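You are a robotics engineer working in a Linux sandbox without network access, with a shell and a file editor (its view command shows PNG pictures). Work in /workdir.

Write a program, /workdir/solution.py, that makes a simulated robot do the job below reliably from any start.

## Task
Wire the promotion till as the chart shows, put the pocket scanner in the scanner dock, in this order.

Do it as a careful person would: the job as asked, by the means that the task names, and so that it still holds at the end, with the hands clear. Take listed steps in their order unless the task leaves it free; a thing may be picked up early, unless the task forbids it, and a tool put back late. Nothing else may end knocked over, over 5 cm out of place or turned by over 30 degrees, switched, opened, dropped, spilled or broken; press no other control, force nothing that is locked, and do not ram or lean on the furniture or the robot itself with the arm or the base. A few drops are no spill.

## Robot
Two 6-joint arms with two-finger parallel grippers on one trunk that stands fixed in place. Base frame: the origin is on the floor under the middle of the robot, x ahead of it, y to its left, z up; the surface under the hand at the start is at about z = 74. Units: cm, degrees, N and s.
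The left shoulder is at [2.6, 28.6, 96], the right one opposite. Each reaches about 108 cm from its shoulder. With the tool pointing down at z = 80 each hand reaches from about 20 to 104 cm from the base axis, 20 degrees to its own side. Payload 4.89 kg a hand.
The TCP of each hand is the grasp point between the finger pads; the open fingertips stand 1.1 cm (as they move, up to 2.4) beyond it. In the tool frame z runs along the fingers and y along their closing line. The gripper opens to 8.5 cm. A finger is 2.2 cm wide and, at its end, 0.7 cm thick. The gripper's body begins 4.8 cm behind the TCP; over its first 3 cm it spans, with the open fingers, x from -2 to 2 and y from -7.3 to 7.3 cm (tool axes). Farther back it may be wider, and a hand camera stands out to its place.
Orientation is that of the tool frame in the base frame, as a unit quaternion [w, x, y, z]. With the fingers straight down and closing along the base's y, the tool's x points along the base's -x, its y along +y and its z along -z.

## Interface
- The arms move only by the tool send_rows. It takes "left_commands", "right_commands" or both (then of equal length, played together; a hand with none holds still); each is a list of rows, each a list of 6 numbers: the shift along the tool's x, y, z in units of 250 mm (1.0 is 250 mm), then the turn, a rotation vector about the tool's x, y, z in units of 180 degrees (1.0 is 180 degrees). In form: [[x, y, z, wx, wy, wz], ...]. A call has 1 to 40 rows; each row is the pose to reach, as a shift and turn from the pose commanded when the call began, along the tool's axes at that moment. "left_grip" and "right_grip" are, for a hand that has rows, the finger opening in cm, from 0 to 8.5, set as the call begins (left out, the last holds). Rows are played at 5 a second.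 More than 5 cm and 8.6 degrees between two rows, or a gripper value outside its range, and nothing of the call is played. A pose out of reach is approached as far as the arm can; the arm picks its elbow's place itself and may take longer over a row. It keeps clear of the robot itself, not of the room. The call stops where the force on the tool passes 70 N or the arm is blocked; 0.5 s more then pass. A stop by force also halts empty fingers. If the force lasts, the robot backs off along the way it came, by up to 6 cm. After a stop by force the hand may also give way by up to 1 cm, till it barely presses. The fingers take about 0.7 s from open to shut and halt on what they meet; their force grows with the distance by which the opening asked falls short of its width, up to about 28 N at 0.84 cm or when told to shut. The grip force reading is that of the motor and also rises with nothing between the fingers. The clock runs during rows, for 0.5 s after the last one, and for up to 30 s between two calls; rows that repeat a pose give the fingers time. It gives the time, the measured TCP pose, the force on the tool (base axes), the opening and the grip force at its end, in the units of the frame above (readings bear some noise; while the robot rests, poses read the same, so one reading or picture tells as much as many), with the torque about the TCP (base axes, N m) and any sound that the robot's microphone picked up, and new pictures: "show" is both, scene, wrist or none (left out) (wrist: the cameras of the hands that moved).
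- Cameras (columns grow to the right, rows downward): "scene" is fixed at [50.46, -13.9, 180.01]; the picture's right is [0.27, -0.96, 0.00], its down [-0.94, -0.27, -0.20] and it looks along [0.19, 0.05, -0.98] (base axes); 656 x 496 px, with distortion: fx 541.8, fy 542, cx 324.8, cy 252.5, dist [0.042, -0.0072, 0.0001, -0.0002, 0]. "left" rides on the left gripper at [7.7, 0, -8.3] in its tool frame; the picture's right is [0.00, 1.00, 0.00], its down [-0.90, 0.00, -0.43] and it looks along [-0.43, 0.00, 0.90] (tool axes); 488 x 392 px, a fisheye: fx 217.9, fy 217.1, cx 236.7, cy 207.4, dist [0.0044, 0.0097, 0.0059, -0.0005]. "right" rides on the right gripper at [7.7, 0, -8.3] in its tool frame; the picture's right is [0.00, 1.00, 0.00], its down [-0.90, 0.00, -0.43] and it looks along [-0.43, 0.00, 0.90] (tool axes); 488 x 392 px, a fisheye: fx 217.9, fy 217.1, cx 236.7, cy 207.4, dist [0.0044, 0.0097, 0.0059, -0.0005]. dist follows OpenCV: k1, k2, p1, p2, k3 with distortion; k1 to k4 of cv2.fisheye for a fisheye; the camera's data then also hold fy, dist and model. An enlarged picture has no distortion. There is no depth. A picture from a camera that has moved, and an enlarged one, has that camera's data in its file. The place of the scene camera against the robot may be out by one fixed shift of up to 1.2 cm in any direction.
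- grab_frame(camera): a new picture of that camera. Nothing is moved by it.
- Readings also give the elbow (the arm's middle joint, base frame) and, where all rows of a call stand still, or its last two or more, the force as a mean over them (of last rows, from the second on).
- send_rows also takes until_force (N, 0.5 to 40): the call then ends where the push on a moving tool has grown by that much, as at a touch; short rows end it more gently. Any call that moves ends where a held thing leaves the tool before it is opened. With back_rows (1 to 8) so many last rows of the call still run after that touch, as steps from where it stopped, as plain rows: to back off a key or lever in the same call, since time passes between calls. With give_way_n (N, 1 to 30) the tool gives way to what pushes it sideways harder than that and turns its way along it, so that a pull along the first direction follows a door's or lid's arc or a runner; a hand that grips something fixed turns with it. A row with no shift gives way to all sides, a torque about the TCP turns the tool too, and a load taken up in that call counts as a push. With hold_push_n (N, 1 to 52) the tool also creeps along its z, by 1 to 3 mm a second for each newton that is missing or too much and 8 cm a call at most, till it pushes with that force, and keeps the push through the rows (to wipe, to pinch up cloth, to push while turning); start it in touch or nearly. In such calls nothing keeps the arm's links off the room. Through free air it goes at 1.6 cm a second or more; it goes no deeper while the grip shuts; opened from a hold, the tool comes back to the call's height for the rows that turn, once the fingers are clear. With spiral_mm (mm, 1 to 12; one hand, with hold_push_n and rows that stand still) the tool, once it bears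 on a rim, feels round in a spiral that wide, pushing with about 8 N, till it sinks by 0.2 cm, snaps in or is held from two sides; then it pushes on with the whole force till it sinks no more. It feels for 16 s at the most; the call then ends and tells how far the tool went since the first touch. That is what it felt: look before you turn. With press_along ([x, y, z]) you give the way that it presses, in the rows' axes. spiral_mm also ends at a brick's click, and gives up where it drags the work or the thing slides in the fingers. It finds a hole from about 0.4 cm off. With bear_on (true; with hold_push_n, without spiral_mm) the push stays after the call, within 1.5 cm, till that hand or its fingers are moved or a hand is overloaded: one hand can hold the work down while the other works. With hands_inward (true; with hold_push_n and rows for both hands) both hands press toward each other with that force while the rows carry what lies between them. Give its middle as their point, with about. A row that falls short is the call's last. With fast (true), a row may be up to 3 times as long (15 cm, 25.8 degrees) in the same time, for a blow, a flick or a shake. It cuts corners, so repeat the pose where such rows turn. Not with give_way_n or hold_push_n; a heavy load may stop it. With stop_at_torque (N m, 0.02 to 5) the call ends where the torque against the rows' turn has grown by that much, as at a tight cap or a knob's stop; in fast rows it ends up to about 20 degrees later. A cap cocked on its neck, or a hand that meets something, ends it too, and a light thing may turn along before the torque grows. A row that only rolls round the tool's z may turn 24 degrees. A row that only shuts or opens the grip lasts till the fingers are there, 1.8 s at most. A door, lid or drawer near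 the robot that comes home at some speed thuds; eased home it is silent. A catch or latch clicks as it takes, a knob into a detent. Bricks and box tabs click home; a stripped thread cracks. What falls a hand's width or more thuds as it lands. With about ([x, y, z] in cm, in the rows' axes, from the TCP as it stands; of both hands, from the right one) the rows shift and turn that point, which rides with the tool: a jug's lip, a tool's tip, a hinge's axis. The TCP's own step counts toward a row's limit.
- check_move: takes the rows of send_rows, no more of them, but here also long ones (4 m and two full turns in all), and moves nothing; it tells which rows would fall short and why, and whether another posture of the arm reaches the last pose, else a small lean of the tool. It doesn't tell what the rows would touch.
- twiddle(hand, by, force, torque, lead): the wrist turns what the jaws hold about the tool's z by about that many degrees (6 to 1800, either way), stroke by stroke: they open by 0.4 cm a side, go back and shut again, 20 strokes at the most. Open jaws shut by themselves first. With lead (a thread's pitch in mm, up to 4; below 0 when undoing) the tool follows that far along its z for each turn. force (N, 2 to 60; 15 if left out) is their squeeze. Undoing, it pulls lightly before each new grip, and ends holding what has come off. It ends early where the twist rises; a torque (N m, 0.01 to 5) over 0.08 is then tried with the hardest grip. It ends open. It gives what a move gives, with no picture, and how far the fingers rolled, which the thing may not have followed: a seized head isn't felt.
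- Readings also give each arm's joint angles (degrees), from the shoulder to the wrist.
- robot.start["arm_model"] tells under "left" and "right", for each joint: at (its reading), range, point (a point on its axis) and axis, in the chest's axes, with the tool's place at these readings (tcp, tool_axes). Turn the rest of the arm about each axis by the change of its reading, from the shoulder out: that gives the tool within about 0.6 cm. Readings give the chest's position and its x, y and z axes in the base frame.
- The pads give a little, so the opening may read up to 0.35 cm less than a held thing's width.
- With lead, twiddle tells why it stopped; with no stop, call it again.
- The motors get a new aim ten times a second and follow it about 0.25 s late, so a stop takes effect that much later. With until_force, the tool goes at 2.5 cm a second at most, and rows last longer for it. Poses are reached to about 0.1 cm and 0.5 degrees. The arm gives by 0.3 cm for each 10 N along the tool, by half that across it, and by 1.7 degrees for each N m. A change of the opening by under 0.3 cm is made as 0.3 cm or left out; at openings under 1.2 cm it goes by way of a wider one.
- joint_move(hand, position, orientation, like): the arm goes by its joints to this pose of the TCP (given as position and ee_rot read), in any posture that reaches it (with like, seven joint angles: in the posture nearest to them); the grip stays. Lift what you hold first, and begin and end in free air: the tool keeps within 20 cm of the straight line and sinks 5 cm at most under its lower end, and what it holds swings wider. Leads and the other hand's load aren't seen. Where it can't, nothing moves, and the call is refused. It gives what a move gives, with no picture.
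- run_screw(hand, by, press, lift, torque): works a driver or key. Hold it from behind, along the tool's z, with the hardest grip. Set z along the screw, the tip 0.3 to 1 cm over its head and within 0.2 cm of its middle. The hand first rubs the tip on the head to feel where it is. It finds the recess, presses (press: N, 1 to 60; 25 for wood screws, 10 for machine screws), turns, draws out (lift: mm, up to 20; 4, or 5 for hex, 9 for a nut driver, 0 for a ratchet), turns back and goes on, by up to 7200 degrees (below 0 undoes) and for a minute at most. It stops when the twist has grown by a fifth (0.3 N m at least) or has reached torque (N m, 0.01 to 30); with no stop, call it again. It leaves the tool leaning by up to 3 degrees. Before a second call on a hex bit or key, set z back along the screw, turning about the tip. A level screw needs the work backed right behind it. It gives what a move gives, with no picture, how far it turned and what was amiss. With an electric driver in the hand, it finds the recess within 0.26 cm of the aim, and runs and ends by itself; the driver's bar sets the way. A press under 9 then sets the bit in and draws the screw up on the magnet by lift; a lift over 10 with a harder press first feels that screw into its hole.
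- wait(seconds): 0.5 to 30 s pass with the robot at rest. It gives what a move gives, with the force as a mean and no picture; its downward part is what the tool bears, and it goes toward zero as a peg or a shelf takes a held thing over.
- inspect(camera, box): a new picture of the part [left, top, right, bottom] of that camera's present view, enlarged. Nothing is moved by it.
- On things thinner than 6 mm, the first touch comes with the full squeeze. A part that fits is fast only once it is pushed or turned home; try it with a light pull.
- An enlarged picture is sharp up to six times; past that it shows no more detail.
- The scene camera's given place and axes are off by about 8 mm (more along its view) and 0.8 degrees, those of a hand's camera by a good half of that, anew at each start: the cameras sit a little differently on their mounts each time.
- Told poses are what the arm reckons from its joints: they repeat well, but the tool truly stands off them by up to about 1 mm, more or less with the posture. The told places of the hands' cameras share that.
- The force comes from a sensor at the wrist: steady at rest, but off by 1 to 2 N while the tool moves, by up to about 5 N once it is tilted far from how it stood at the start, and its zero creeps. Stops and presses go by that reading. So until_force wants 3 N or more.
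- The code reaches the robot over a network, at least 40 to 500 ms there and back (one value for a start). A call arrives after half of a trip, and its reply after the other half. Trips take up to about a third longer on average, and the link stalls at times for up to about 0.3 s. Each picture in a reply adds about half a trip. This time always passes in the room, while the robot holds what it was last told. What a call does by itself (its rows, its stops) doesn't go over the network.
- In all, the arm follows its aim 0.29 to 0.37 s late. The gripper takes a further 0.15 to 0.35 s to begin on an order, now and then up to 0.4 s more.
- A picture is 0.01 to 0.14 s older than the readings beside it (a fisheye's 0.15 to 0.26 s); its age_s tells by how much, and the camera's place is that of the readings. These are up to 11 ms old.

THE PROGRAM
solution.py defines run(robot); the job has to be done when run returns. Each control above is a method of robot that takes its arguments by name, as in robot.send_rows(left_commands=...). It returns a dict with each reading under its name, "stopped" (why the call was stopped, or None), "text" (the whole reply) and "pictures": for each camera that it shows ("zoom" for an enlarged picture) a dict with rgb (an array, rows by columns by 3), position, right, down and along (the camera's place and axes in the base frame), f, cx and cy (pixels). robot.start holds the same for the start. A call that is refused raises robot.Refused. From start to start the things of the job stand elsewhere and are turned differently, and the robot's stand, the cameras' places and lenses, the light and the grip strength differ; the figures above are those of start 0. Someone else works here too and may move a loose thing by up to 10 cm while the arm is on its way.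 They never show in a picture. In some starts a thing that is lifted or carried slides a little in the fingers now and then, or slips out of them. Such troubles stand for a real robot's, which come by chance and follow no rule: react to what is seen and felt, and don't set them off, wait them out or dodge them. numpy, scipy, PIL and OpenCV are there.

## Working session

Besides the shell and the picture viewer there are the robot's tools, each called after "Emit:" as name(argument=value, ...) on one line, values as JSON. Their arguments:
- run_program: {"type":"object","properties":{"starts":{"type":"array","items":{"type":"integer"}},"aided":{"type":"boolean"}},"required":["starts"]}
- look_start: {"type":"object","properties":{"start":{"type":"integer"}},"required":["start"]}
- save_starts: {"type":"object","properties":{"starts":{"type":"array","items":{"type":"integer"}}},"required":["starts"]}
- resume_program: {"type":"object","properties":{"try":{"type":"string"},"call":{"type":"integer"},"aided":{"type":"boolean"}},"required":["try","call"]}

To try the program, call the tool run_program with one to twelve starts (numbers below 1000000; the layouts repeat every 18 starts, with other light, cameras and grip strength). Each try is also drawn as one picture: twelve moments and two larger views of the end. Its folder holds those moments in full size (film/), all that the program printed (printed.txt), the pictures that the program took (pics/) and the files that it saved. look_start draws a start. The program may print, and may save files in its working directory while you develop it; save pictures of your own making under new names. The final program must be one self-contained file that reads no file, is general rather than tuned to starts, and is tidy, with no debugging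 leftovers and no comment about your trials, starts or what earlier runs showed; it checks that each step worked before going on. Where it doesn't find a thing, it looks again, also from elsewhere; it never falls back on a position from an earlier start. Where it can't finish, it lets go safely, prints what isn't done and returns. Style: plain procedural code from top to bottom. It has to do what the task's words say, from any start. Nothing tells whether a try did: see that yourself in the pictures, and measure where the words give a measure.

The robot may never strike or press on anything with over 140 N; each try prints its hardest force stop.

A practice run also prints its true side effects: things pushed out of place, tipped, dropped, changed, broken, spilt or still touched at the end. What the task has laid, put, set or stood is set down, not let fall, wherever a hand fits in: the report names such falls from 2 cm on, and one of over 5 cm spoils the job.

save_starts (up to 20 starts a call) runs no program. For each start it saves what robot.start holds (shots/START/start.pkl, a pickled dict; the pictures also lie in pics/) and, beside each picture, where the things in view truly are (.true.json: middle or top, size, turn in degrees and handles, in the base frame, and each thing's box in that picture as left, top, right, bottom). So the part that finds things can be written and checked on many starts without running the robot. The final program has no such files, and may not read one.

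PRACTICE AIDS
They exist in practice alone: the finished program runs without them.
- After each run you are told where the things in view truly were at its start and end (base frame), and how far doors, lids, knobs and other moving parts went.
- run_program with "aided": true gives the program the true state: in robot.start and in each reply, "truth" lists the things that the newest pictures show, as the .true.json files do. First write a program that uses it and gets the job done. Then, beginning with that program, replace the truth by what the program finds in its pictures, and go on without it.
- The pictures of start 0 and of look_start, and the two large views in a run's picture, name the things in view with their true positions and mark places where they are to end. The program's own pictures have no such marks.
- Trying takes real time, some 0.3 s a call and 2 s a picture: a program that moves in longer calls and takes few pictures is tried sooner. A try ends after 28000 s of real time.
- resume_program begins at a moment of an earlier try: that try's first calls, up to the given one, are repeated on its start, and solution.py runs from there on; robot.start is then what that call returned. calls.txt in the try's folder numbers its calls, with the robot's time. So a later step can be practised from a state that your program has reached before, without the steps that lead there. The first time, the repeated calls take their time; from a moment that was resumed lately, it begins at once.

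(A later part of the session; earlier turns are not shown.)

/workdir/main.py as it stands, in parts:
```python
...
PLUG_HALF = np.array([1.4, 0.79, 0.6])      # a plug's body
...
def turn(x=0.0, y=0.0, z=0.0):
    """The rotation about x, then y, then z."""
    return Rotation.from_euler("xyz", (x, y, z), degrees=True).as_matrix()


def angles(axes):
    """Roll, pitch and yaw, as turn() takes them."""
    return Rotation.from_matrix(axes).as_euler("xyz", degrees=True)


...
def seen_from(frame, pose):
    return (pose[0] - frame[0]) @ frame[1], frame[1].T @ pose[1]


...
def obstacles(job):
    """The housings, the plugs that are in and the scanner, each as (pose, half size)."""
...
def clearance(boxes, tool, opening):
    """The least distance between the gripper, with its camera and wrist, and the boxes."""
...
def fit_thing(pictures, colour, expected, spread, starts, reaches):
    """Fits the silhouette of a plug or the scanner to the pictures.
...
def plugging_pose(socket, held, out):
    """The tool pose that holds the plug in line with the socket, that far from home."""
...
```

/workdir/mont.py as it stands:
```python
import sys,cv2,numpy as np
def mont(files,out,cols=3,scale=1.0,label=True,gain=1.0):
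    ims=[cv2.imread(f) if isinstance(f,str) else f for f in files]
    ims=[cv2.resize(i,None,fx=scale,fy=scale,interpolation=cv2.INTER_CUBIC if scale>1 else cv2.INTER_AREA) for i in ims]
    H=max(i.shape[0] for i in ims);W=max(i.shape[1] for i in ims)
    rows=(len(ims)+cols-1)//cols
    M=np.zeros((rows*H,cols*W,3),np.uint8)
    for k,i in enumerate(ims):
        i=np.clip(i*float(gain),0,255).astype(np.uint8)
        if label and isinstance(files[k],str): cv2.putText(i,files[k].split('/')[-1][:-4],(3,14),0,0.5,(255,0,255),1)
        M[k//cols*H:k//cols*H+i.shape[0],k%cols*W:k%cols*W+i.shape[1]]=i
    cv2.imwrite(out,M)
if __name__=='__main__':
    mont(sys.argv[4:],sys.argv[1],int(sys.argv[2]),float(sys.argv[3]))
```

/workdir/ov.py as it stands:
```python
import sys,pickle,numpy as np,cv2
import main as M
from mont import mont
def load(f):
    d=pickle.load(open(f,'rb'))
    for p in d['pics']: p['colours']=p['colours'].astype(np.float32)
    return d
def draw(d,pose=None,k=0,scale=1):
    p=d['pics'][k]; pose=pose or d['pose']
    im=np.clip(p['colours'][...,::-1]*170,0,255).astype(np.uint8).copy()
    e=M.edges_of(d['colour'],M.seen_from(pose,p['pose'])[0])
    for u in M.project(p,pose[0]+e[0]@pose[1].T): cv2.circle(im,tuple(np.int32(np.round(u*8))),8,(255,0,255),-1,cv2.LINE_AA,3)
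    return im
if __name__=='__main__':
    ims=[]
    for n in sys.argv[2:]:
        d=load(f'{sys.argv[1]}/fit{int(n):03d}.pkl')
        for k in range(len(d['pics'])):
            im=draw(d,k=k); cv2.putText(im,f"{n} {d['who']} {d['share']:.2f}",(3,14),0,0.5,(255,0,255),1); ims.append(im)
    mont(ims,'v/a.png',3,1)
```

```bash
cd /workdir && grep -h "pick_plug.*None" -B3 runs/009_start{1,12,17}/printed.txt | grep fit_lying | awk 'NR%5==0' | cut -c1-120; grep -h "measure_socket.*dock" runs/009_start*/printed.txt | cut -c1-130; for s in 0 4 7 1 12 17; do grep -h "send.*22 " runs/009_start$s/printed.txt | head -1 | sed 's/.*gap//'; done; ls runs/009_start17/pics | head -5;  ls runs/009_start17/pics | wc -l; ls runs/009_start17/pics | tail -3
python3 - <<'E'
import ov,subprocess,re,cv2
from mont import mont
ims=[]
for s,n in ((1,26),(1,27),(12,None),(17,None)):
    L=open(f'runs/009_start{s}/printed.txt').read().split('\n')
    if n is None:
        i=next(k for k,l in enumerate(L) if 'pick_plug' in l and 'None' in l)
        ns=[int(re.search(r'fit(\d+)',l)[1]) for l in L[i-4:i] if 'fit_lying' in l]
    else: ns=[n]
    for n in ns[-2:]: ims.append(ov.draw(ov.load(f'runs/009_start{s}/fit{n:03d}.pkl')))
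mont(ims,'v/a.png',3,1)
E
```

```text
[260|400]   fit030 fit_lying_plug yellow <[82.98 24.53 74.51] [ -0.2  -2.2 -32.3]> share 0.99 n1 0.0s ERR [-0.1  -0.05 -
[297|448]   fit035 fit_lying_plug yellow <[82.95 24.51 74.51] [  0.1  -1.  -32.1]> share 0.99 n1 0.0s ERR [-0.12 -0.07 -
[403|768]   fit050 fit_lying_plug blue <[76.71 19.48 74.62] [ 0.1 -0.1 11.9]> share 0.99 n1 0.0s ERR [ 0.16 -0.03  0.02]
[440|828]   fit055 fit_lying_plug blue <[76.71 19.4  74.62] [ 0.1  0.  11.5]> share 0.99 n1 0.0s ERR [ 0.16 -0.01  0.02]
[118|223]   fit009 fit_lying_plug yellow <[82.4  22.4  74.61] [0.1 0.2 6. ]> share 1.00 n1 0.0s ERR [-0.05 -0.09  0.01] 
[155|280]   fit014 fit_lying_plug yellow <[82.39 22.38 74.59] [ 0.1 -0.2  5.9]> share 1.00 n1 0.0s ERR [-0.06 -0.1  -0.0
[309|502] measure_socket right the scanner dock/white -> True <[ 80.84 -34.61  77.  ] [ 0.   0.  -0.2]>
[350|568] measure_socket right the scanner dock/white -> True <[ 80.83 -34.62  77.  ] [ 0.   0.  -0.1]>
[379|615] measure_socket right the scanner dock/white -> True <[ 80.85 -34.62  77.  ] [ 0.   0.  -0.1]>
[475|736] measure_socket right the scanner dock/white -> True <[ 91.   -19.62  77.  ] [0. 0. 0.]>
[652|1244] measure_socket right the scanner dock/white -> True <[ 80.89 -24.42  77.  ] [0.  0.  0.2]>
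[471|884] measure_socket right the scanner dock/white -> True <[ 91.01 -24.5   77.  ] [0. 0. 0.]>
[511|962] measure_socket right the scanner dock/white -> False <[ 91.01 -24.5   77.  ] [0. 0. 0.]>
[523|984] measure_socket right the scanner dock/white -> False <[ 91.01 -24.5   77.  ] [0. 0. 0.]>
[535|1007] measure_socket right the scanner dock/white -> False <[ 91.01 -24.5   77.  ] [0. 0. 0.]>
[547|1029] measure_socket right the scanner dock/white -> False <[ 91.01 -24.5   77.  ] [0. 0. 0.]>
[496|753] measure_socket right the scanner dock/white -> True <[ 80.77 -29.51  77.  ] [ 0.   0.  -0.1]>
[536|816] measure_socket right the scanner dock/white -> True <[ 80.78 -29.5   77.  ] [ 0.   0.  -0.2]>
[574|874] measure_socket right the scanner dock/white -> True <[ 80.79 -29.5   77.  ] [ 0.  0. -0.]>
[611|930] measure_socket right the scanner dock/white -> True <[ 80.79 -29.51  77.  ] [ 0.   0.  -0.1]>
[649|987] measure_socket right the scanner dock/white -> True <[ 80.78 -29.49  77.  ] [ 0.   0.  -0.1]>
[370|557] measure_socket right the scanner dock/white -> True <[ 81.04 -29.69  77.  ] [0. 0. 0.]>
 1.59 27.6
 1.61 42.8
 1.6 26.0
 1.6 37.2
 1.59 36.2
 1.6 29.3
000_left.json
000_left.png
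000_right.json
000_right.png
000_scene.json
340
766_zoom.png
773_zoom.json
773_zoom.png
```

View /workdir/v/a.png

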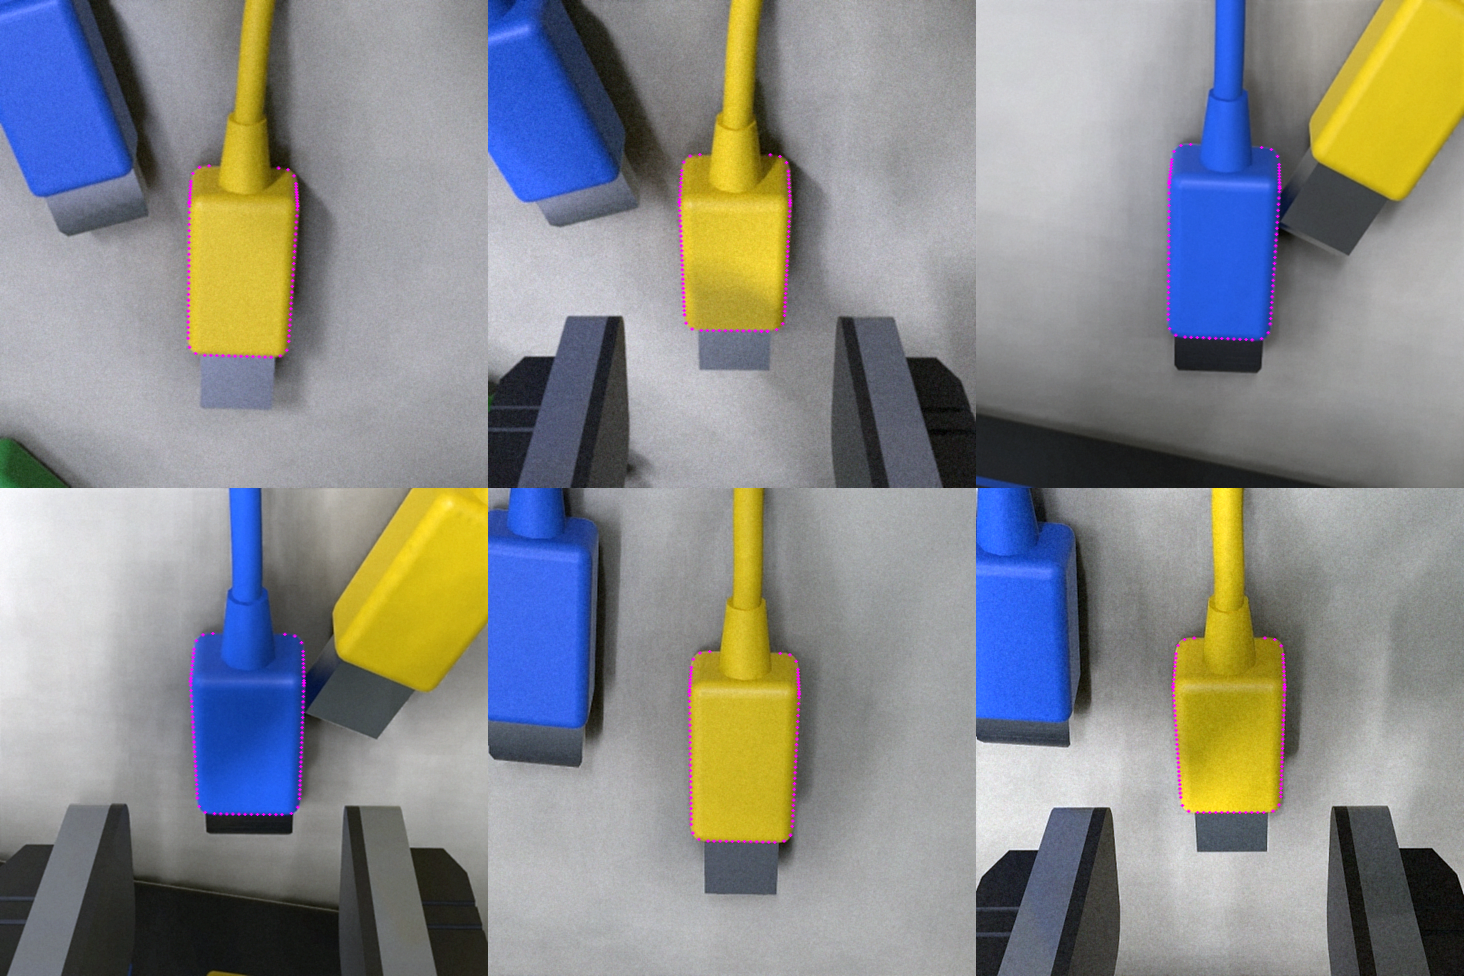

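```bash
cd /workdir && awk -F'[[|]' '$2>=464 && $2<=512' runs/009_start17/printed.txt | cut -c1-200; awk -F'[[|]' '$2>=571 && $2<=598' runs/009_start7/printed.txt | cut -c1-200; python3 - <<'E'
from main import *
O=[('yellow','till',8.4),('blue','till',4.2),('green','till',0),('white','till',-4.2),('red','till',-8.4),('yellow','card reader',19.5),('blue','customer display',30.5),('green','call bell',41),('red','receipt printer',-22.5),('white','scanner dock',-37.5)]
job=dict(scanner=None,sockets=[dict(colour=c,device=d,pose=(np.array([81,y,77.]),np.eye(3)),wired=True) for c,d,y in O])
for s in job['sockets']:
    s['wired']=False
    print(s['device'],[round(clearance(obstacles(job),plugging_pose(s,(np.array([-0.28,0,2.28]),turn(180,-l,180)),0),1.6),2) for l in (15,25,35)])
    s['wired']=True
E
```

```text
[464|865] find_plug right the scanner dock/white the till's SCAN socket/white -> <[ 95.76 -33.4   74.6 ] [ 0.  0. 15.]> 
[467|873] find_plug left the till's SCAN socket/white the scanner dock/white -> <[86.4 -1.7 74.6] [ 0.  0. 15.]> 
[471|884] measure_socket right the scanner dock/white -> True <[ 91.01 -24.5   77.  ] [0. 0. 0.]>
[474|889] find_plug right the scanner dock/white the till's SCAN socket/white -> <[ 95.89 -33.34  74.6 ] [ 0.  0. 15.]> 
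[478|895]   fit068 fit_lying_plug white <[ 96.11 -33.2   74.65] [ 0.7  2.1 16.9]> share 0.99 n1 0.0s ERR [0.06 0.08 0.05] yaw -0.1 tilt 90 z [74.0, 75.2]
[481|898]   fit069 fit_lying_plug white <[ 96.02 -33.2   74.65] [-0.   1.3 16.8]> share 1.00 n1 0.0s ERR [-0.02  0.08  0.05] yaw -0.2 tilt 90 z [74.0, 75.2]
[483|904]    send right 5 [] at [95.27, -33.37, 76.77] F [-1.3, 0.3, 0.9] gap 2.72 0.0
[484|906] pick_plug right white -> <[-0.26 -0.    2.27] [-179.7  -14.9  179.6]> 1.6
[489|916]   fit070 fit_held_plug white <[ 87.15 -24.41  76.7 ] [ 0.2 -9.5 -0.3]> share 0.47 n1 0.1s ERR [ 0.6   0.09 -0.31] yaw -0.3 tilt 91 z [76.3, 77.6]
[489|916] fit_held_plug right white -> <[-0.78  0.05  2.7 ] [-180.    -5.4 -179.9]> 
[489|916] slid? [0.88 0.68] True
[492|926]    send right 5 ['STOP20 the force on the tool '] at [88.41, -24.52, 79.58] F [-2.5, -0.2, 0.1] gap 1.6 29.0
[492|926] depth_to_go right the scanner dock/white -> 0.17 
[493|929]    send right 22 ['STOP10 the force on the tool '] at [88.66, -24.5, 79.57] F [-2.0, 0.2, -0.1] gap 1.6 29.6
[493|929] push_in right the scanner dock/white -> in rel [ 0.06  0.05 -0.05]
[495|933] carry_and_plug right the scanner dock/white -> in 
[499|940]   fit071 sticks_out white <[ 89.35 -24.66  77.  ] [1.8 0.1 1.4]> share 0.32 n2 0.1s ERR [ 0.3   0.14 -0.  ] yaw -6.6 tilt 90 z [76.4, 77.6]
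[499|940] check_socket right the scanner dock/white -> None 
[511|962] measure_socket right the scanner dock/white -> False <[ 91.01 -24.5   77.  ] [0. 0. 0.]>
[571|854] measure_socket right the receipt printer/red -> True <[ 81.07 -14.71  77.  ] [ 0.  0. -0.]>
[574|858] find_plug right the receipt printer/red the till's PRINT socket/red -> <[ 75.15 -14.56  74.6 ] [0.  0.  7.5]> 
[578|862]   fit073 fit_lying_plug red <[ 75.11 -14.51  74.61] [-0.1  0.7  5.4]> share 1.00 n1 0.0s ERR [ 0.06 -0.21  0.01] yaw 0.4 tilt 90 z [74.0, 75.2]
[581|864]   fit074 fit_lying_plug red <[ 75.11 -14.51  74.59] [ 0.1 -0.   5.4]> share 1.00 n1 0.0s ERR [ 0.06 -0.21 -0.01] yaw 0.4 tilt 90 z [74.0, 75.2]
[583|868]    send right 5 [] at [74.25, -14.59, 76.71] F [0.5, 0.3, 1.5] gap 2.75 0.0
[584|870] pick_plug right red -> <[-0.26  0.    2.28] [-179.9  -15.2  179.7]> 1.6
[587|873]   fit075 fit_held_plug red <[ 76.88 -14.85  76.66] [-0.3 -4.7 -0.4]> share 0.67 n1 0.0s ERR [ 0.33 -0.15 -0.34] yaw -0.4 tilt 90 z [76.3, 77.6]
[587|873] fit_held_plug right red -> <[-0.45 -0.13  2.64] [ 180.   -10.5 -180. ]> 
[587|873] slid? [0.59 0.62] True
[589|879]    send right 5 ['STOP17 the force on the tool '] at [78.28, -14.53, 79.41] F [-0.8, 0.8, -2.1] gap 1.6 26.2
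[589|879] depth_to_go right the receipt printer/red -> 0.47 
[590|882]    send right 22 ['STOP10 the force on the tool '] at [78.51, -14.55, 79.42] F [2.7, 1.6, -3.2] gap 1.6 25.9
[590|882] push_in right the receipt printer/red -> in rel [-0.26  0.03 -0.1 ]
[592|886] carry_and_plug right the receipt printer/red -> in 
[596|891]   fit076 sticks_out red <[ 79.41 -14.57  77.  ] [-1.8 -0.3 -0.1]> share 0.30 n2 0.1s ERR [1.46 0.13 2.4 ] yaw -12.1 tilt 90 z [74.0, 75.2]
[596|891] check_socket right the receipt printer/red -> None 
till [np.float64(0.58), np.float64(0.61), np.float64(0.66)]
till [np.float64(0.58), np.float64(0.61), np.float64(0.66)]
till [np.float64(0.58), np.float64(0.61), np.float64(0.66)]
till [np.float64(0.58), np.float64(0.61), np.float64(0.66)]
till [np.float64(0.58), np.float64(0.61), np.float64(0.66)]
card reader [np.float64(0.58), np.float64(0.61), np.float64(0.66)]
customer display [np.float64(0.58), np.float64(0.61), np.float64(0.66)]
call bell [np.float64(0.58), np.float64(0.61), np.float64(0.66)]
receipt printer [np.float64(0.58), np.float64(0.61), np.float64(0.66)]
scanner dock [np.float64(0.58), np.float64(0.61), np.float64(0.66)]
```

```bash
cd /workdir && cat > t7.py <<'E'
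import glob,pickle,numpy as np,main as M,ov,sys,re
from main import *
from mont import mont
np.set_printoptions(precision=2,suppress=True,linewidth=200)
D=[]
for run in sorted(glob.glob('runs/009_start*')):
    L=open(run+'/printed.txt').read().split('\n'); n0=0
    for i,l in enumerate(L):
        if 'pick_plug' in l and 'None' not in l:
            m=next((re.search(r'fit(\d+) fit_held',x) for x in L[i:i+4] if 'fit_held_plug' in x),None)
            if m:
                d=ov.load(f'{run}/fit{m[1]}.pkl'); d['f']=run[9:]+' '+m[1]
                if sum(e['f'].split()[0]==run[9:] and e['colour']==d['colour'] for e in D)<4: D.append(d)
def dev(d,pose):
    eye=d['pics'][0]['pose'][0]; A=d['expected'][1]
    ends=np.array([(1,0,1),(-1,0,-1)])*(PLUG_HALF-0.1)
    a=[]
    for p,R in (d['expected'],pose):
        v=(p+ends@R.T-eye)@A; a.append(np.degrees(np.arctan2(v[:,2],v[:,0])))
    return a[1]-a[0]
def go(fit):
    R={}
    for d in D:
        d['pose'],d['share']=fit(d); d['dev']=dev(d,d['pose'])
        r=seen_from(d['expected'],d['pose'])
        R.setdefault(d['colour'],[]).append([*d['dev'],*r[0],angles(r[1])[1],d['share']])
    for c,v in R.items():
        v=np.array(v); print(c,len(v),'mean',v.mean(0),'sd',v.std(0),'max',np.abs(v).max(0)[:2],'minshare',v[:,-1].min().round(2))
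    w=sorted(D,key=lambda d:-np.abs(d['dev']).max())[:6]
    print([(d['f'],d['dev']) for d in w]); mont([ov.draw(d) for d in w],'v/a.png',3,1)
if __name__=='__main__':
    go(lambda d:fit_thing(d['pics'],d['colour'],d['expected'],d['spread'],[np.zeros(6)],(0.5,0.25,0.12,0.06)))
E
python3 t7.py
```

```text
yellow 21 mean [-0.01 -0.04  0.15 -0.02 -0.13 -1.9   0.61] sd [0.1  0.13 0.09 0.05 0.09 1.26 0.08] max [0.21 0.37] minshare 0.41
blue 15 mean [ 0.05 -0.08  0.12 -0.01 -0.11 -2.59  0.56] sd [0.12 0.11 0.11 0.04 0.08 2.07 0.07] max [0.32 0.28] minshare 0.39
green 14 mean [ 0.   -0.07  0.13 -0.01 -0.12 -2.11  0.61] sd [0.11 0.12 0.1  0.04 0.09 1.58 0.09] max [0.17 0.28] minshare 0.42
white 19 mean [ 0.12 -0.07  0.37 -0.01 -0.3  -5.89  0.5 ] sd [0.24 0.25 0.15 0.05 0.11 2.18 0.07] max [0.92 0.67] minshare 0.41
red 16 mean [-0.01 -0.1   0.18 -0.07 -0.16 -2.73  0.61] sd [0.13 0.13 0.1  0.05 0.1  2.21 0.09] max [0.25 0.39] minshare 0.43
[('start17 070', array([0.92, 0.67])), ('start7 047', array([0.53, 0.01])), ('start4 072', array([-0.12, -0.49])), ('start0 049', array([-0.18, -0.49])), ('start7 075', array([-0.19, -0.39])), ('start0 011', array([-0.18, -0.37]))]
```

View /workdir/v/a.png

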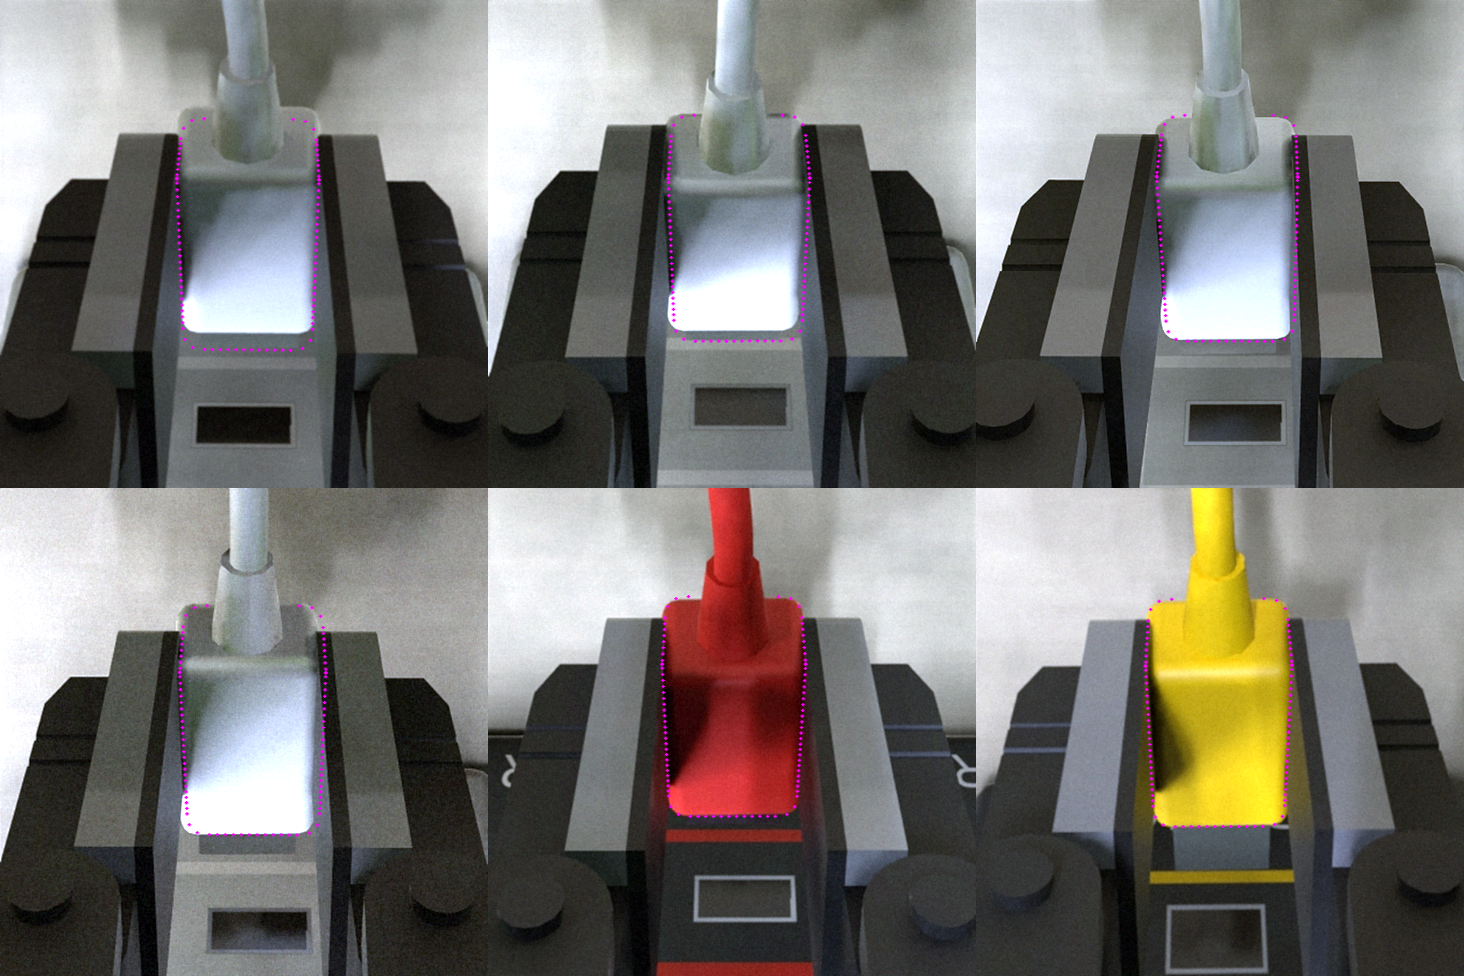

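```bash
cd /workdir && wc -l main.py dev.py && sed -n 1,420p main.py
```

```text
 1051 main.py
   84 dev.py
 1135 total
"""Wire the promotion till as its chart shows, then put the pocket scanner in its dock.

Everything is found with the two hand cameras. Lengths are in cm, angles in degrees and
forces in N. A pose is a pair (position, axes), the axes being the columns of a matrix.
A plug's and a socket's x axis points the way that the plug goes in.
"""
import itertools

import cv2
import numpy as np
from scipy.ndimage import gaussian_filter1d
from scipy.optimize import least_squares
from scipy.spatial.transform import Rotation

# The wiring chart: lead, socket on the till, device. Each socket is framed in its lead's colour.
CHART = (("yellow", "CARD", "card reader"),
         ("blue", "DISPLAY", "customer display"),
         ("green", "BELL", "call bell"),
         ("white", "SCAN", "scanner dock"),
         ("red", "PRINT", "receipt printer"))

COUNTER_Z = 74.0
COUNTER_FRONT = 24.0                        # from the row of devices to the counter's edge
SOCKET_Z = COUNTER_Z + 3.0
FRAME_HALF = np.array([1.45, 1.1])          # the coloured frame round a socket, outside
FRAME_BAND = 0.2
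# How a frame differs from its housing in red, green and blue; the last is green on a light one.
FRAME_CONTRASTS = (("yellow", (0.70, 0.63, 0.30)), ("blue", (0.11, 0.33, 0.93)), ("white", (0.54, 0.56, 0.62)),
                   ("red", (0.97, 0.18, 0.14)), ("green", (0.30, 0.87, 0.37)), ("green", (-0.57, -0.41, -0.70)))
PLUG_HALF = np.array([1.4, 0.79, 0.6])      # a plug's body
PLUG_ROUNDING = 0.22
PIN_LENGTH = {"yellow": 1.3, "blue": 0.9, "green": 1.0, "white": 0.9, "red": 0.9}
ROUND_PIN = "green"                         # the one plug that goes in at any roll
SCANNER_HALF = np.array([1.4, 2.3, 5.0])
SCANNER_ROUNDING = 0.7
POCKET_FLOOR = np.array([4.6, 0.0, -0.4])   # from the dock's socket
POCKET_DEPTH = 3.4
# Housings, as boxes from their socket: from and to what depth, half width, height.
HOUSINGS = {"till": [(0, 13, 3.8, 6.0), (9, 13, 3.8, 10.0)],
            "card reader": [(0, 12, 3.7, 6.0)],
            "customer display": [(0, 7, 4.1, 5.5), (4, 7.5, 5.6, 16.5)],
            "call bell": [(0, 6.5, 3.4, 5.5), (0.6, 6, 2.7, 8.5)],
            "scanner dock": [(0, 7.6, 3.7, 6.1)],
            "receipt printer": [(0, 14, 6.1, 8.6), (3, 14, 5.5, 10.0)]}

CAMERA_PLACE = np.array([7.7, 0.0, -8.3])   # in the tool frame
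CAMERA_AXES = np.array([[0, 1, 0], [-0.903, 0, -0.429], [-0.429, 0, 0.903]]).T
FINGER_REACH = 2.4                          # nearly shut fingertips, beyond the TCP
TOOL_DOWN = np.diag([-1.0, 1.0, -1.0])
TRAVEL_Z = 93.0
REST = {"left": (55.0, 45.0, 105.0), "right": (55.0, -45.0, 105.0)}
UP = np.array([0.0, 0.0, 1.0])
CORNERS = np.array(list(itertools.product((-1.0, 1.0), repeat=3)))


# ---------------------------------------------------------------- geometry

def unit(vectors):
    return vectors / np.linalg.norm(vectors, axis=-1, keepdims=True)


def turn(x=0.0, y=0.0, z=0.0):
    """The rotation about x, then y, then z."""
    return Rotation.from_euler("xyz", (x, y, z), degrees=True).as_matrix()


def angles(axes):
    """Roll, pitch and yaw, as turn() takes them."""
    return Rotation.from_matrix(axes).as_euler("xyz", degrees=True)


def tool_axes(lean, yaw=0.0):
    """Fingers down and leaning forward by `lean`, the camera behind them."""
    return turn(0, -lean, yaw) @ TOOL_DOWN


def nudged(pose, change):
    """The pose shifted by change[:3] and turned by change[3:], along its own axes."""
    return pose[0] + pose[1] @ change[:3], pose[1] @ turn(*change[3:])


def seen_from(frame, pose):
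    return (pose[0] - frame[0]) @ frame[1], frame[1].T @ pose[1]


def placed(frame, pose):
    return frame[0] + frame[1] @ pose[0], frame[1] @ pose[1]


def tool_for(goal, held):
    """The tool pose that brings a thing held at `held` to `goal`."""
    axes = goal[1] @ held[1].T
    return goal[0] - axes @ held[0], axes


def raised(pose, height):
    return pose[0] + height * UP, pose[1]


def solve(misfit, start, spread):
    """Least squares that forgives stray pixels; the unknowns are expected within `spread` of 0."""
    def residuals(x):
        error = misfit(x)
        return np.concatenate([np.sign(error) * np.sqrt(np.log1p(error ** 2)), x / spread])
    return least_squares(residuals, start, x_scale=spread, max_nfev=25).x


# ---------------------------------------------------------------- moving

def tool_pose(job, hand):
    w, x, y, z = job["reply"][hand + "_ee_rot"]
    return (np.array(job["reply"][hand + "_position"], float),
            Rotation.from_quat((x, y, z, w)).as_matrix())


def finger_gap(job, hand):
    return job["reply"][hand + "_finger_gap"]


def row_to(job, hand, goal):
    shift, axes = seen_from(tool_pose(job, hand), goal)
    return np.concatenate([shift / 25, Rotation.from_matrix(axes).as_rotvec() / np.pi])


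def send(job, hand, rows, opening=None, **options):
    options[hand + "_commands"] = np.asarray(rows, float).tolist()
    if opening is not None:
        options[hand + "_grip"] = float(opening)
    job["reply"] = job["robot"].send_rows(**options)
    return job["reply"]


def move(job, hand, goal, step=4.0, opening=None, **options):
    """Goes straight to the goal, `step` cm a row, and settles. True if it got there."""
    row = row_to(job, hand, goal)
    rows = max(np.linalg.norm(row[:3]) * 25 / step, np.linalg.norm(row[3:]) * 180 / min(7.5, 4 * step))
    count = int(np.clip(np.ceil(rows), 1, 37))
    shares = np.minimum(np.arange(1, count + 4) / count, 1)
    reply = send(job, hand, np.outer(shares, row), opening, **options)
    return not reply["stopped"] and np.linalg.norm(tool_pose(job, hand)[0] - goal[0]) < 0.6


def move_exactly(job, hand, goal, step):
    """A move, with a second one to take out what the first has missed."""
    if not move(job, hand, goal, step):
        return False
    return np.linalg.norm(tool_pose(job, hand)[0] - goal[0]) < 0.06 or move(job, hand, goal, step)


def set_fingers(job, hand, opening):
    send(job, hand, np.zeros((3, 6)), opening)
    return finger_gap(job, hand)


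def rise(job, hand, height=TRAVEL_Z):
    here = tool_pose(job, hand)
    if here[0][2] < height - 1:
        move(job, hand, raised(here, height - here[0][2]), 3.0)


def travel(job, hand, goal, opening=None):
    """Takes an empty hand over everything on the counter to the goal, the other one aside."""
    other = "left" if hand == "right" else "right"
    if abs(tool_pose(job, other)[0][1] - goal[0][1]) < 45:
        rest(job, other)
    rise(job, hand)
    above = raised(goal, max(0.0, TRAVEL_Z - goal[0][2]))
    if not move(job, hand, above, opening=opening):
        return False
    return goal[0][2] >= TRAVEL_Z or move(job, hand, goal, 3.0)


def rest(job, hand):
    if np.linalg.norm(tool_pose(job, hand)[0] - REST[hand]) > 2:
        rise(job, hand)
        move(job, hand, (np.array(REST[hand]), tool_axes(10)))


def reachable(job, hand, goal):
    reply = job["robot"].check_move(**{hand + "_commands": [row_to(job, hand, goal).tolist()]})
    return "every row is in reach" in reply["text"]


def hand_for(position):
    return "left" if position[1] > 0 else "right"


def obstacles(job):
    """The housings, the plugs that are in and the scanner, each as (pose, half size)."""
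    boxes = []
    for socket in job["sockets"]:
        for near, far, half_width, height in HOUSINGS[socket["device"]]:
            middle = np.array([(near + far) / 2, 0, height / 2 + COUNTER_Z - SOCKET_Z])
            boxes.append((placed(socket["pose"], (middle, np.eye(3))),
                          np.array([(far - near) / 2, half_width, height / 2])))
        if socket["wired"]:
            boxes.append((seat(socket, 0.5), PLUG_HALF + (0.5, 0, 0)))
    if job["scanner"] is not None:
        boxes.append((job["scanner"], SCANNER_HALF))
    return boxes


def clearance(boxes, tool, opening):
    """The least distance between the gripper, with its camera and wrist, and the boxes."""
    side = opening / 2
    sections = [(0, 1.1, side + 0.7, FINGER_REACH), (0, 1.1, side + 1.0, 0.5), (0, 1.4, side + 1.8, -1.4),
                (0, 1.9, side + 3.2, -3.0), (0, 2.0, 6.6, -4.8), (0, 2.0, 7.0, -6.5), (0, 3.0, 6.8, -8.0),
                (0, 3.8, 4.0, -8.5), (0, 4.2, 4.2, -11.0), (0, 4.5, 4.5, -14.0), (0, 5.0, 5.0, -17.0),
                (7.5, 2.2, 2.2, -7.0), (7.5, 3.0, 2.2, -10.5)]
    across = np.linspace(-1, 1, 5)
    points = np.array([(x + a * half_x, b * half_y, z)
                       for x, half_x, half_y, z in sections for a in across for b in across])
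    points = tool[0] + points @ tool[1].T
    least = np.inf
    for (centre, axes), half in boxes:
        outside = np.abs((points - centre) @ axes) - half
        distance = np.linalg.norm(np.maximum(outside, 0), axis=1) + np.minimum(outside.max(axis=1), 0)
        least = min(least, distance.min())
    return least


# ---------------------------------------------------------------- pictures

def project(picture, points):
    local = (np.asarray(points, float) - picture["pose"][0]) @ picture["pose"][1]
    if picture.get("model") == "fisheye":
        radius = np.hypot(local[..., 0], local[..., 1]) + 1e-9
        angle = np.arctan2(radius, local[..., 2])
        scale = angle * np.polyval([*picture["dist"][::-1], 1], angle ** 2) / radius
    else:
        scale = 1 / np.maximum(local[..., 2], 1e-3)
    return (local[..., :2] * scale[..., None] * (picture["f"], picture.get("fy", picture["f"]))
            + (picture["cx"], picture["cy"]))


def sample(image, pixels):
    pixels = pixels.astype(np.float32)
    return cv2.remap(image, pixels[..., 0], pixels[..., 1], cv2.INTER_LINEAR)


def grid(xs, ys, z):
    x, y = np.meshgrid(xs, ys, indexing="ij")
    return np.stack([x, y, np.full_like(x, z)], axis=-1)


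def develop(job, hand, picture):
    """Adds the camera's corrected pose, and the colours with the counter's tint taken out."""
    picture = dict(picture)
    told = (np.array(picture["position"], float),
            np.array([picture["right"], picture["down"], picture["along"]], float).T)
    picture["pose"] = nudged(told, job["mounting"][hand])
    rgb = picture["rgb"].astype(np.float32)
    if hand not in job["tint"]:
        x, y, _ = told[0]
        patch = grid(x + np.arange(12, 24, 0.25), y + np.arange(-10, 10, 0.25), COUNTER_Z)
        tint = np.median(sample(rgb, project(picture, patch)), axis=(0, 1))
        job["tint"][hand] = tint / tint.mean()
    picture["colours"] = rgb / job["tint"][hand] / max(np.percentile(rgb.mean(axis=2), 75), 20)
    picture["colours"] = picture["colours"].astype(np.float32)
    return picture


def wide_view(job, hand):
    return develop(job, hand, job["robot"].grab_frame(camera=hand)["pictures"][hand])


def close_view(job, hand, point, radius):
    """An enlarged picture of what lies within `radius` of the point."""
    lens = dict(job["robot"].start["pictures"][hand])
    lens["pose"] = nudged(placed(tool_pose(job, hand), (CAMERA_PLACE, CAMERA_AXES)), job["mounting"][hand])
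    height, width = lens["rgb"].shape[:2]
    reach = lens["f"] * np.arctan(radius / np.linalg.norm(point - lens["pose"][0]))
    centre = np.clip(project(lens, point), reach, (width - reach, height - reach))
    box = [int(value) for value in (*(centre - reach), *(centre + reach))]
    return develop(job, hand, job["robot"].inspect(camera=hand, box=box)["pictures"]["zoom"])


def aim(point, distance, lean, yaw=0.0):
    """The tool pose from which the camera sees the point at that distance, clear of the fingers."""
    axes = tool_axes(lean, yaw)
    return point - axes @ (CAMERA_PLACE + distance * CAMERA_AXES[:, 2]), axes


def strength(colours, colour):
    """How much of a colour there is; the bare counter has none of any, lit or in shadow."""
    red, green, blue = np.moveaxis(colours, -1, 0)
    if colour == "yellow":
        return np.minimum(red, green) - blue
    if colour == "blue":
        return blue - np.maximum(red, green)
    if colour == "green":
        return green - np.maximum(red, blue)
    if colour == "red":
        return red - np.maximum(green, blue)
    if colour == "teal":
        return np.minimum(green, blue) - red - 0.5 * np.abs(blue - green)
    return blue - red


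def likeness(picture, colour):
    """From 0 to 1: whether each pixel shows a thing of that colour, whatever its shading."""
    colours = cv2.GaussianBlur(picture["colours"], (0, 0), 0.7 if "model" in picture else 1.2)
    low, high = {"yellow": (0.07, 0.18), "blue": (0.10, 0.20), "green": (0.03, 0.10), "red": (0.10, 0.22),
                 "teal": (0.03, 0.07), "white": (0.015, 0.045)}[colour]
    share = strength(colours, colour) / (colours.sum(axis=2) + 0.15)
    like = np.clip((share - low) / (high - low), 0, 1)
    if colour == "white":
        like *= np.clip((colours.min(axis=2) - 0.3) / 0.2, 0, 1) * np.clip((0.16 - share) / 0.04, 0, 1)
    return like.astype(np.float32)


def trace(picture, score, like, pose, edge, reach):
    """Looks across a model's edge points for where the score falls most steeply.

    Returns the points that were seen, the pixels where they were, and the edges' normals there.
    """
    points, outward, along = edge
    world = pose[0] + points @ pose[1].T
    pixels = project(picture, world)
    tangent = unit(project(picture, world + 0.01 * along @ pose[1].T) - pixels)
    normal = tangent[:, ::-1] * (1, -1)
    normal *= np.sign(np.sum(normal * (project(picture, world + 0.01 * outward @ pose[1].T) - pixels),
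                             axis=1, keepdims=True))
    margin = 4
    span = max(3, int(reach * picture["f"] / np.linalg.norm(pose[0] - picture["pose"][0])))
    steps = np.arange(-span - margin, span + margin + 1)
    lines = [pixels[:, None] + steps[:, None] * normal[:, None] + k * tangent[:, None] for k in (-3, -1, 1, 3)]
    fall = -gaussian_filter1d(np.mean([sample(score, line) for line in lines], axis=0), 1.3, axis=1, order=1)
    merit = fall[:, margin:-margin]
    if like is not None:
        inside = np.mean([sample(like, line) for line in lines], axis=0)
        merit = merit * (0.1 + inside[:, :-2 * margin]) * (1.1 - inside[:, 2 * margin:])
    rows, best = np.arange(len(points)), merit.argmax(axis=1) + margin
    for _ in range(2):
        best = np.clip(best + np.argmax([fall[rows, best + k] for k in (-1, 0, 1)], axis=0) - 1, 1, len(steps) - 2)
    before, peak, after = (fall[rows, best + k] for k in (-1, 0, 1))
    offset = steps[best] + np.clip(0.5 * (after - before) / np.maximum(2 * peak - before - after, 1e-9), -1, 1)
    height, width = score.shape
    seen = ((peak > 0.2 * np.percentile(peak, 75)) & (np.abs(offset) < span + 0.5)
            & np.all((pixels > span) & (pixels < (width - span, height - span)), axis=1))
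    return points[seen], (pixels + offset[:, None] * normal)[seen], normal[seen]


def misfit(picture, pose, traced):
    """By how many pixels the traced edge points miss the model at that pose."""
    points, pixels, normal = traced
    return np.sum((project(picture, pose[0] + points @ pose[1].T) - pixels) * normal, axis=1)


def outline(half, rounding, eye):
    """Points on the silhouette of a rounded box seen from `eye`, in the box's own frame."""
    corners = CORNERS * (half - rounding)
    view = unit(-eye)
    right = unit(np.cross(view, (0.3, 0.9, 0.1)))
    rays = corners - eye
    flat = np.stack([rays @ right, rays @ np.cross(view, right)], axis=1) / (rays @ view)[:, None]
    ring = corners[cv2.convexHull(np.float32(1000 * flat), returnPoints=False).ravel()]
    ends = np.roll(ring, -1, axis=0)
    normals = unit(np.cross(ring - eye, ends - eye))
    normals *= np.sign(np.sum(normals * ring, axis=1, keepdims=True))
    points, outward = [], []
    for start, end, normal, next_normal in zip(ring, ends, normals, np.roll(normals, -1, axis=0)):
        count = int(np.linalg.norm(end - start) / (half.max() / 14)) + 1
        points += [start + (end - start) * (k + 0.5) / count for k in range(count)] + [end, end]
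        outward += [normal] * count + [unit(2 * normal + next_normal), unit(normal + 2 * next_normal)]
    outward = np.array(outward)
    points = np.array(points) + rounding * outward
    return points, outward, unit(np.cross(outward, points - eye))


def edges_of(colour, eye):
    """The scanner's silhouette, or a plug's without the stretch that its boot and cable cover."""
    if colour == "teal":
        return outline(SCANNER_HALF, SCANNER_ROUNDING, eye)
    edge = outline(PLUG_HALF, PLUG_ROUNDING, eye)
    boot = np.outer(np.linspace(-PLUG_HALF[0], -PLUG_HALF[0] - 1.6, 12), (1, 0, 0))
    apart = np.linalg.norm(np.cross(unit(edge[0] - eye)[:, None], boot - eye), axis=2).min(axis=1)
    return tuple(part[apart > 0.44] for part in edge)


def fit_thing(pictures, colour, expected, spread, starts, reaches):
    """Fits the silhouette of a plug or the scanner to the pictures.

    Each start is a change to the expected pose; the edges are sought within each of the
    reaches in turn. Returns the best pose and the share of its outline that was confirmed.
    The size is left a little free, as light and blur make a thing look larger or smaller.
    """
    images = [(strength(p["colours"], colour) + (colour == "white") * 0.2 * np.minimum(p["colours"][..., 2], 0.45),
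               likeness(p, colour)) for p in pictures]
    best_pose, best_share = expected, 0.0
    for start in starts:
        change = np.array([*start, 0], float)
        for reach in reaches:
            pose = nudged(expected, change[:6])
            edges = [edges_of(colour, seen_from(pose, p["pose"])[0]) for p in pictures]
            traces = [trace(p, *image, (pose[0], pose[1] * (1 + change[6])), edge, reach)
                      for p, image, edge in zip(pictures, images, edges)]

            def errors(x):
                position, axes = nudged(expected, x[:6])
                return np.concatenate([misfit(p, (position, axes * (1 + x[6])), t) for p, t in zip(pictures, traces)])
            change = solve(lambda x: errors(x) / max(1.0, 12 * reach), change, np.array([*spread, 0.012]))
        share = np.sum(np.exp(-(errors(change) / 2.5) ** 2)) / sum(len(edge[0]) for edge in edges)
        if share > best_share:
            best_pose, best_share = nudged(expected, change[:6]), share
    return best_pose, best_share


def along_sight(eye, pose, direction, distance):
    """The pose slid along the line of sight till it has come that far in the given direction."""
    sight = pose[0] - eye
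    return pose[0] + sight * distance / (sight @ direction), pose[1]


def resting(picture, pose, half, rounding):
    """Settles a box that was seen just above or below the counter onto it."""
    height = pose[0][2] - np.abs(pose[1][2]) @ (half - rounding) - rounding - COUNTER_Z
    return along_sight(picture["pose"][0], pose, UP, -height) if height < 0.2 else pose
```

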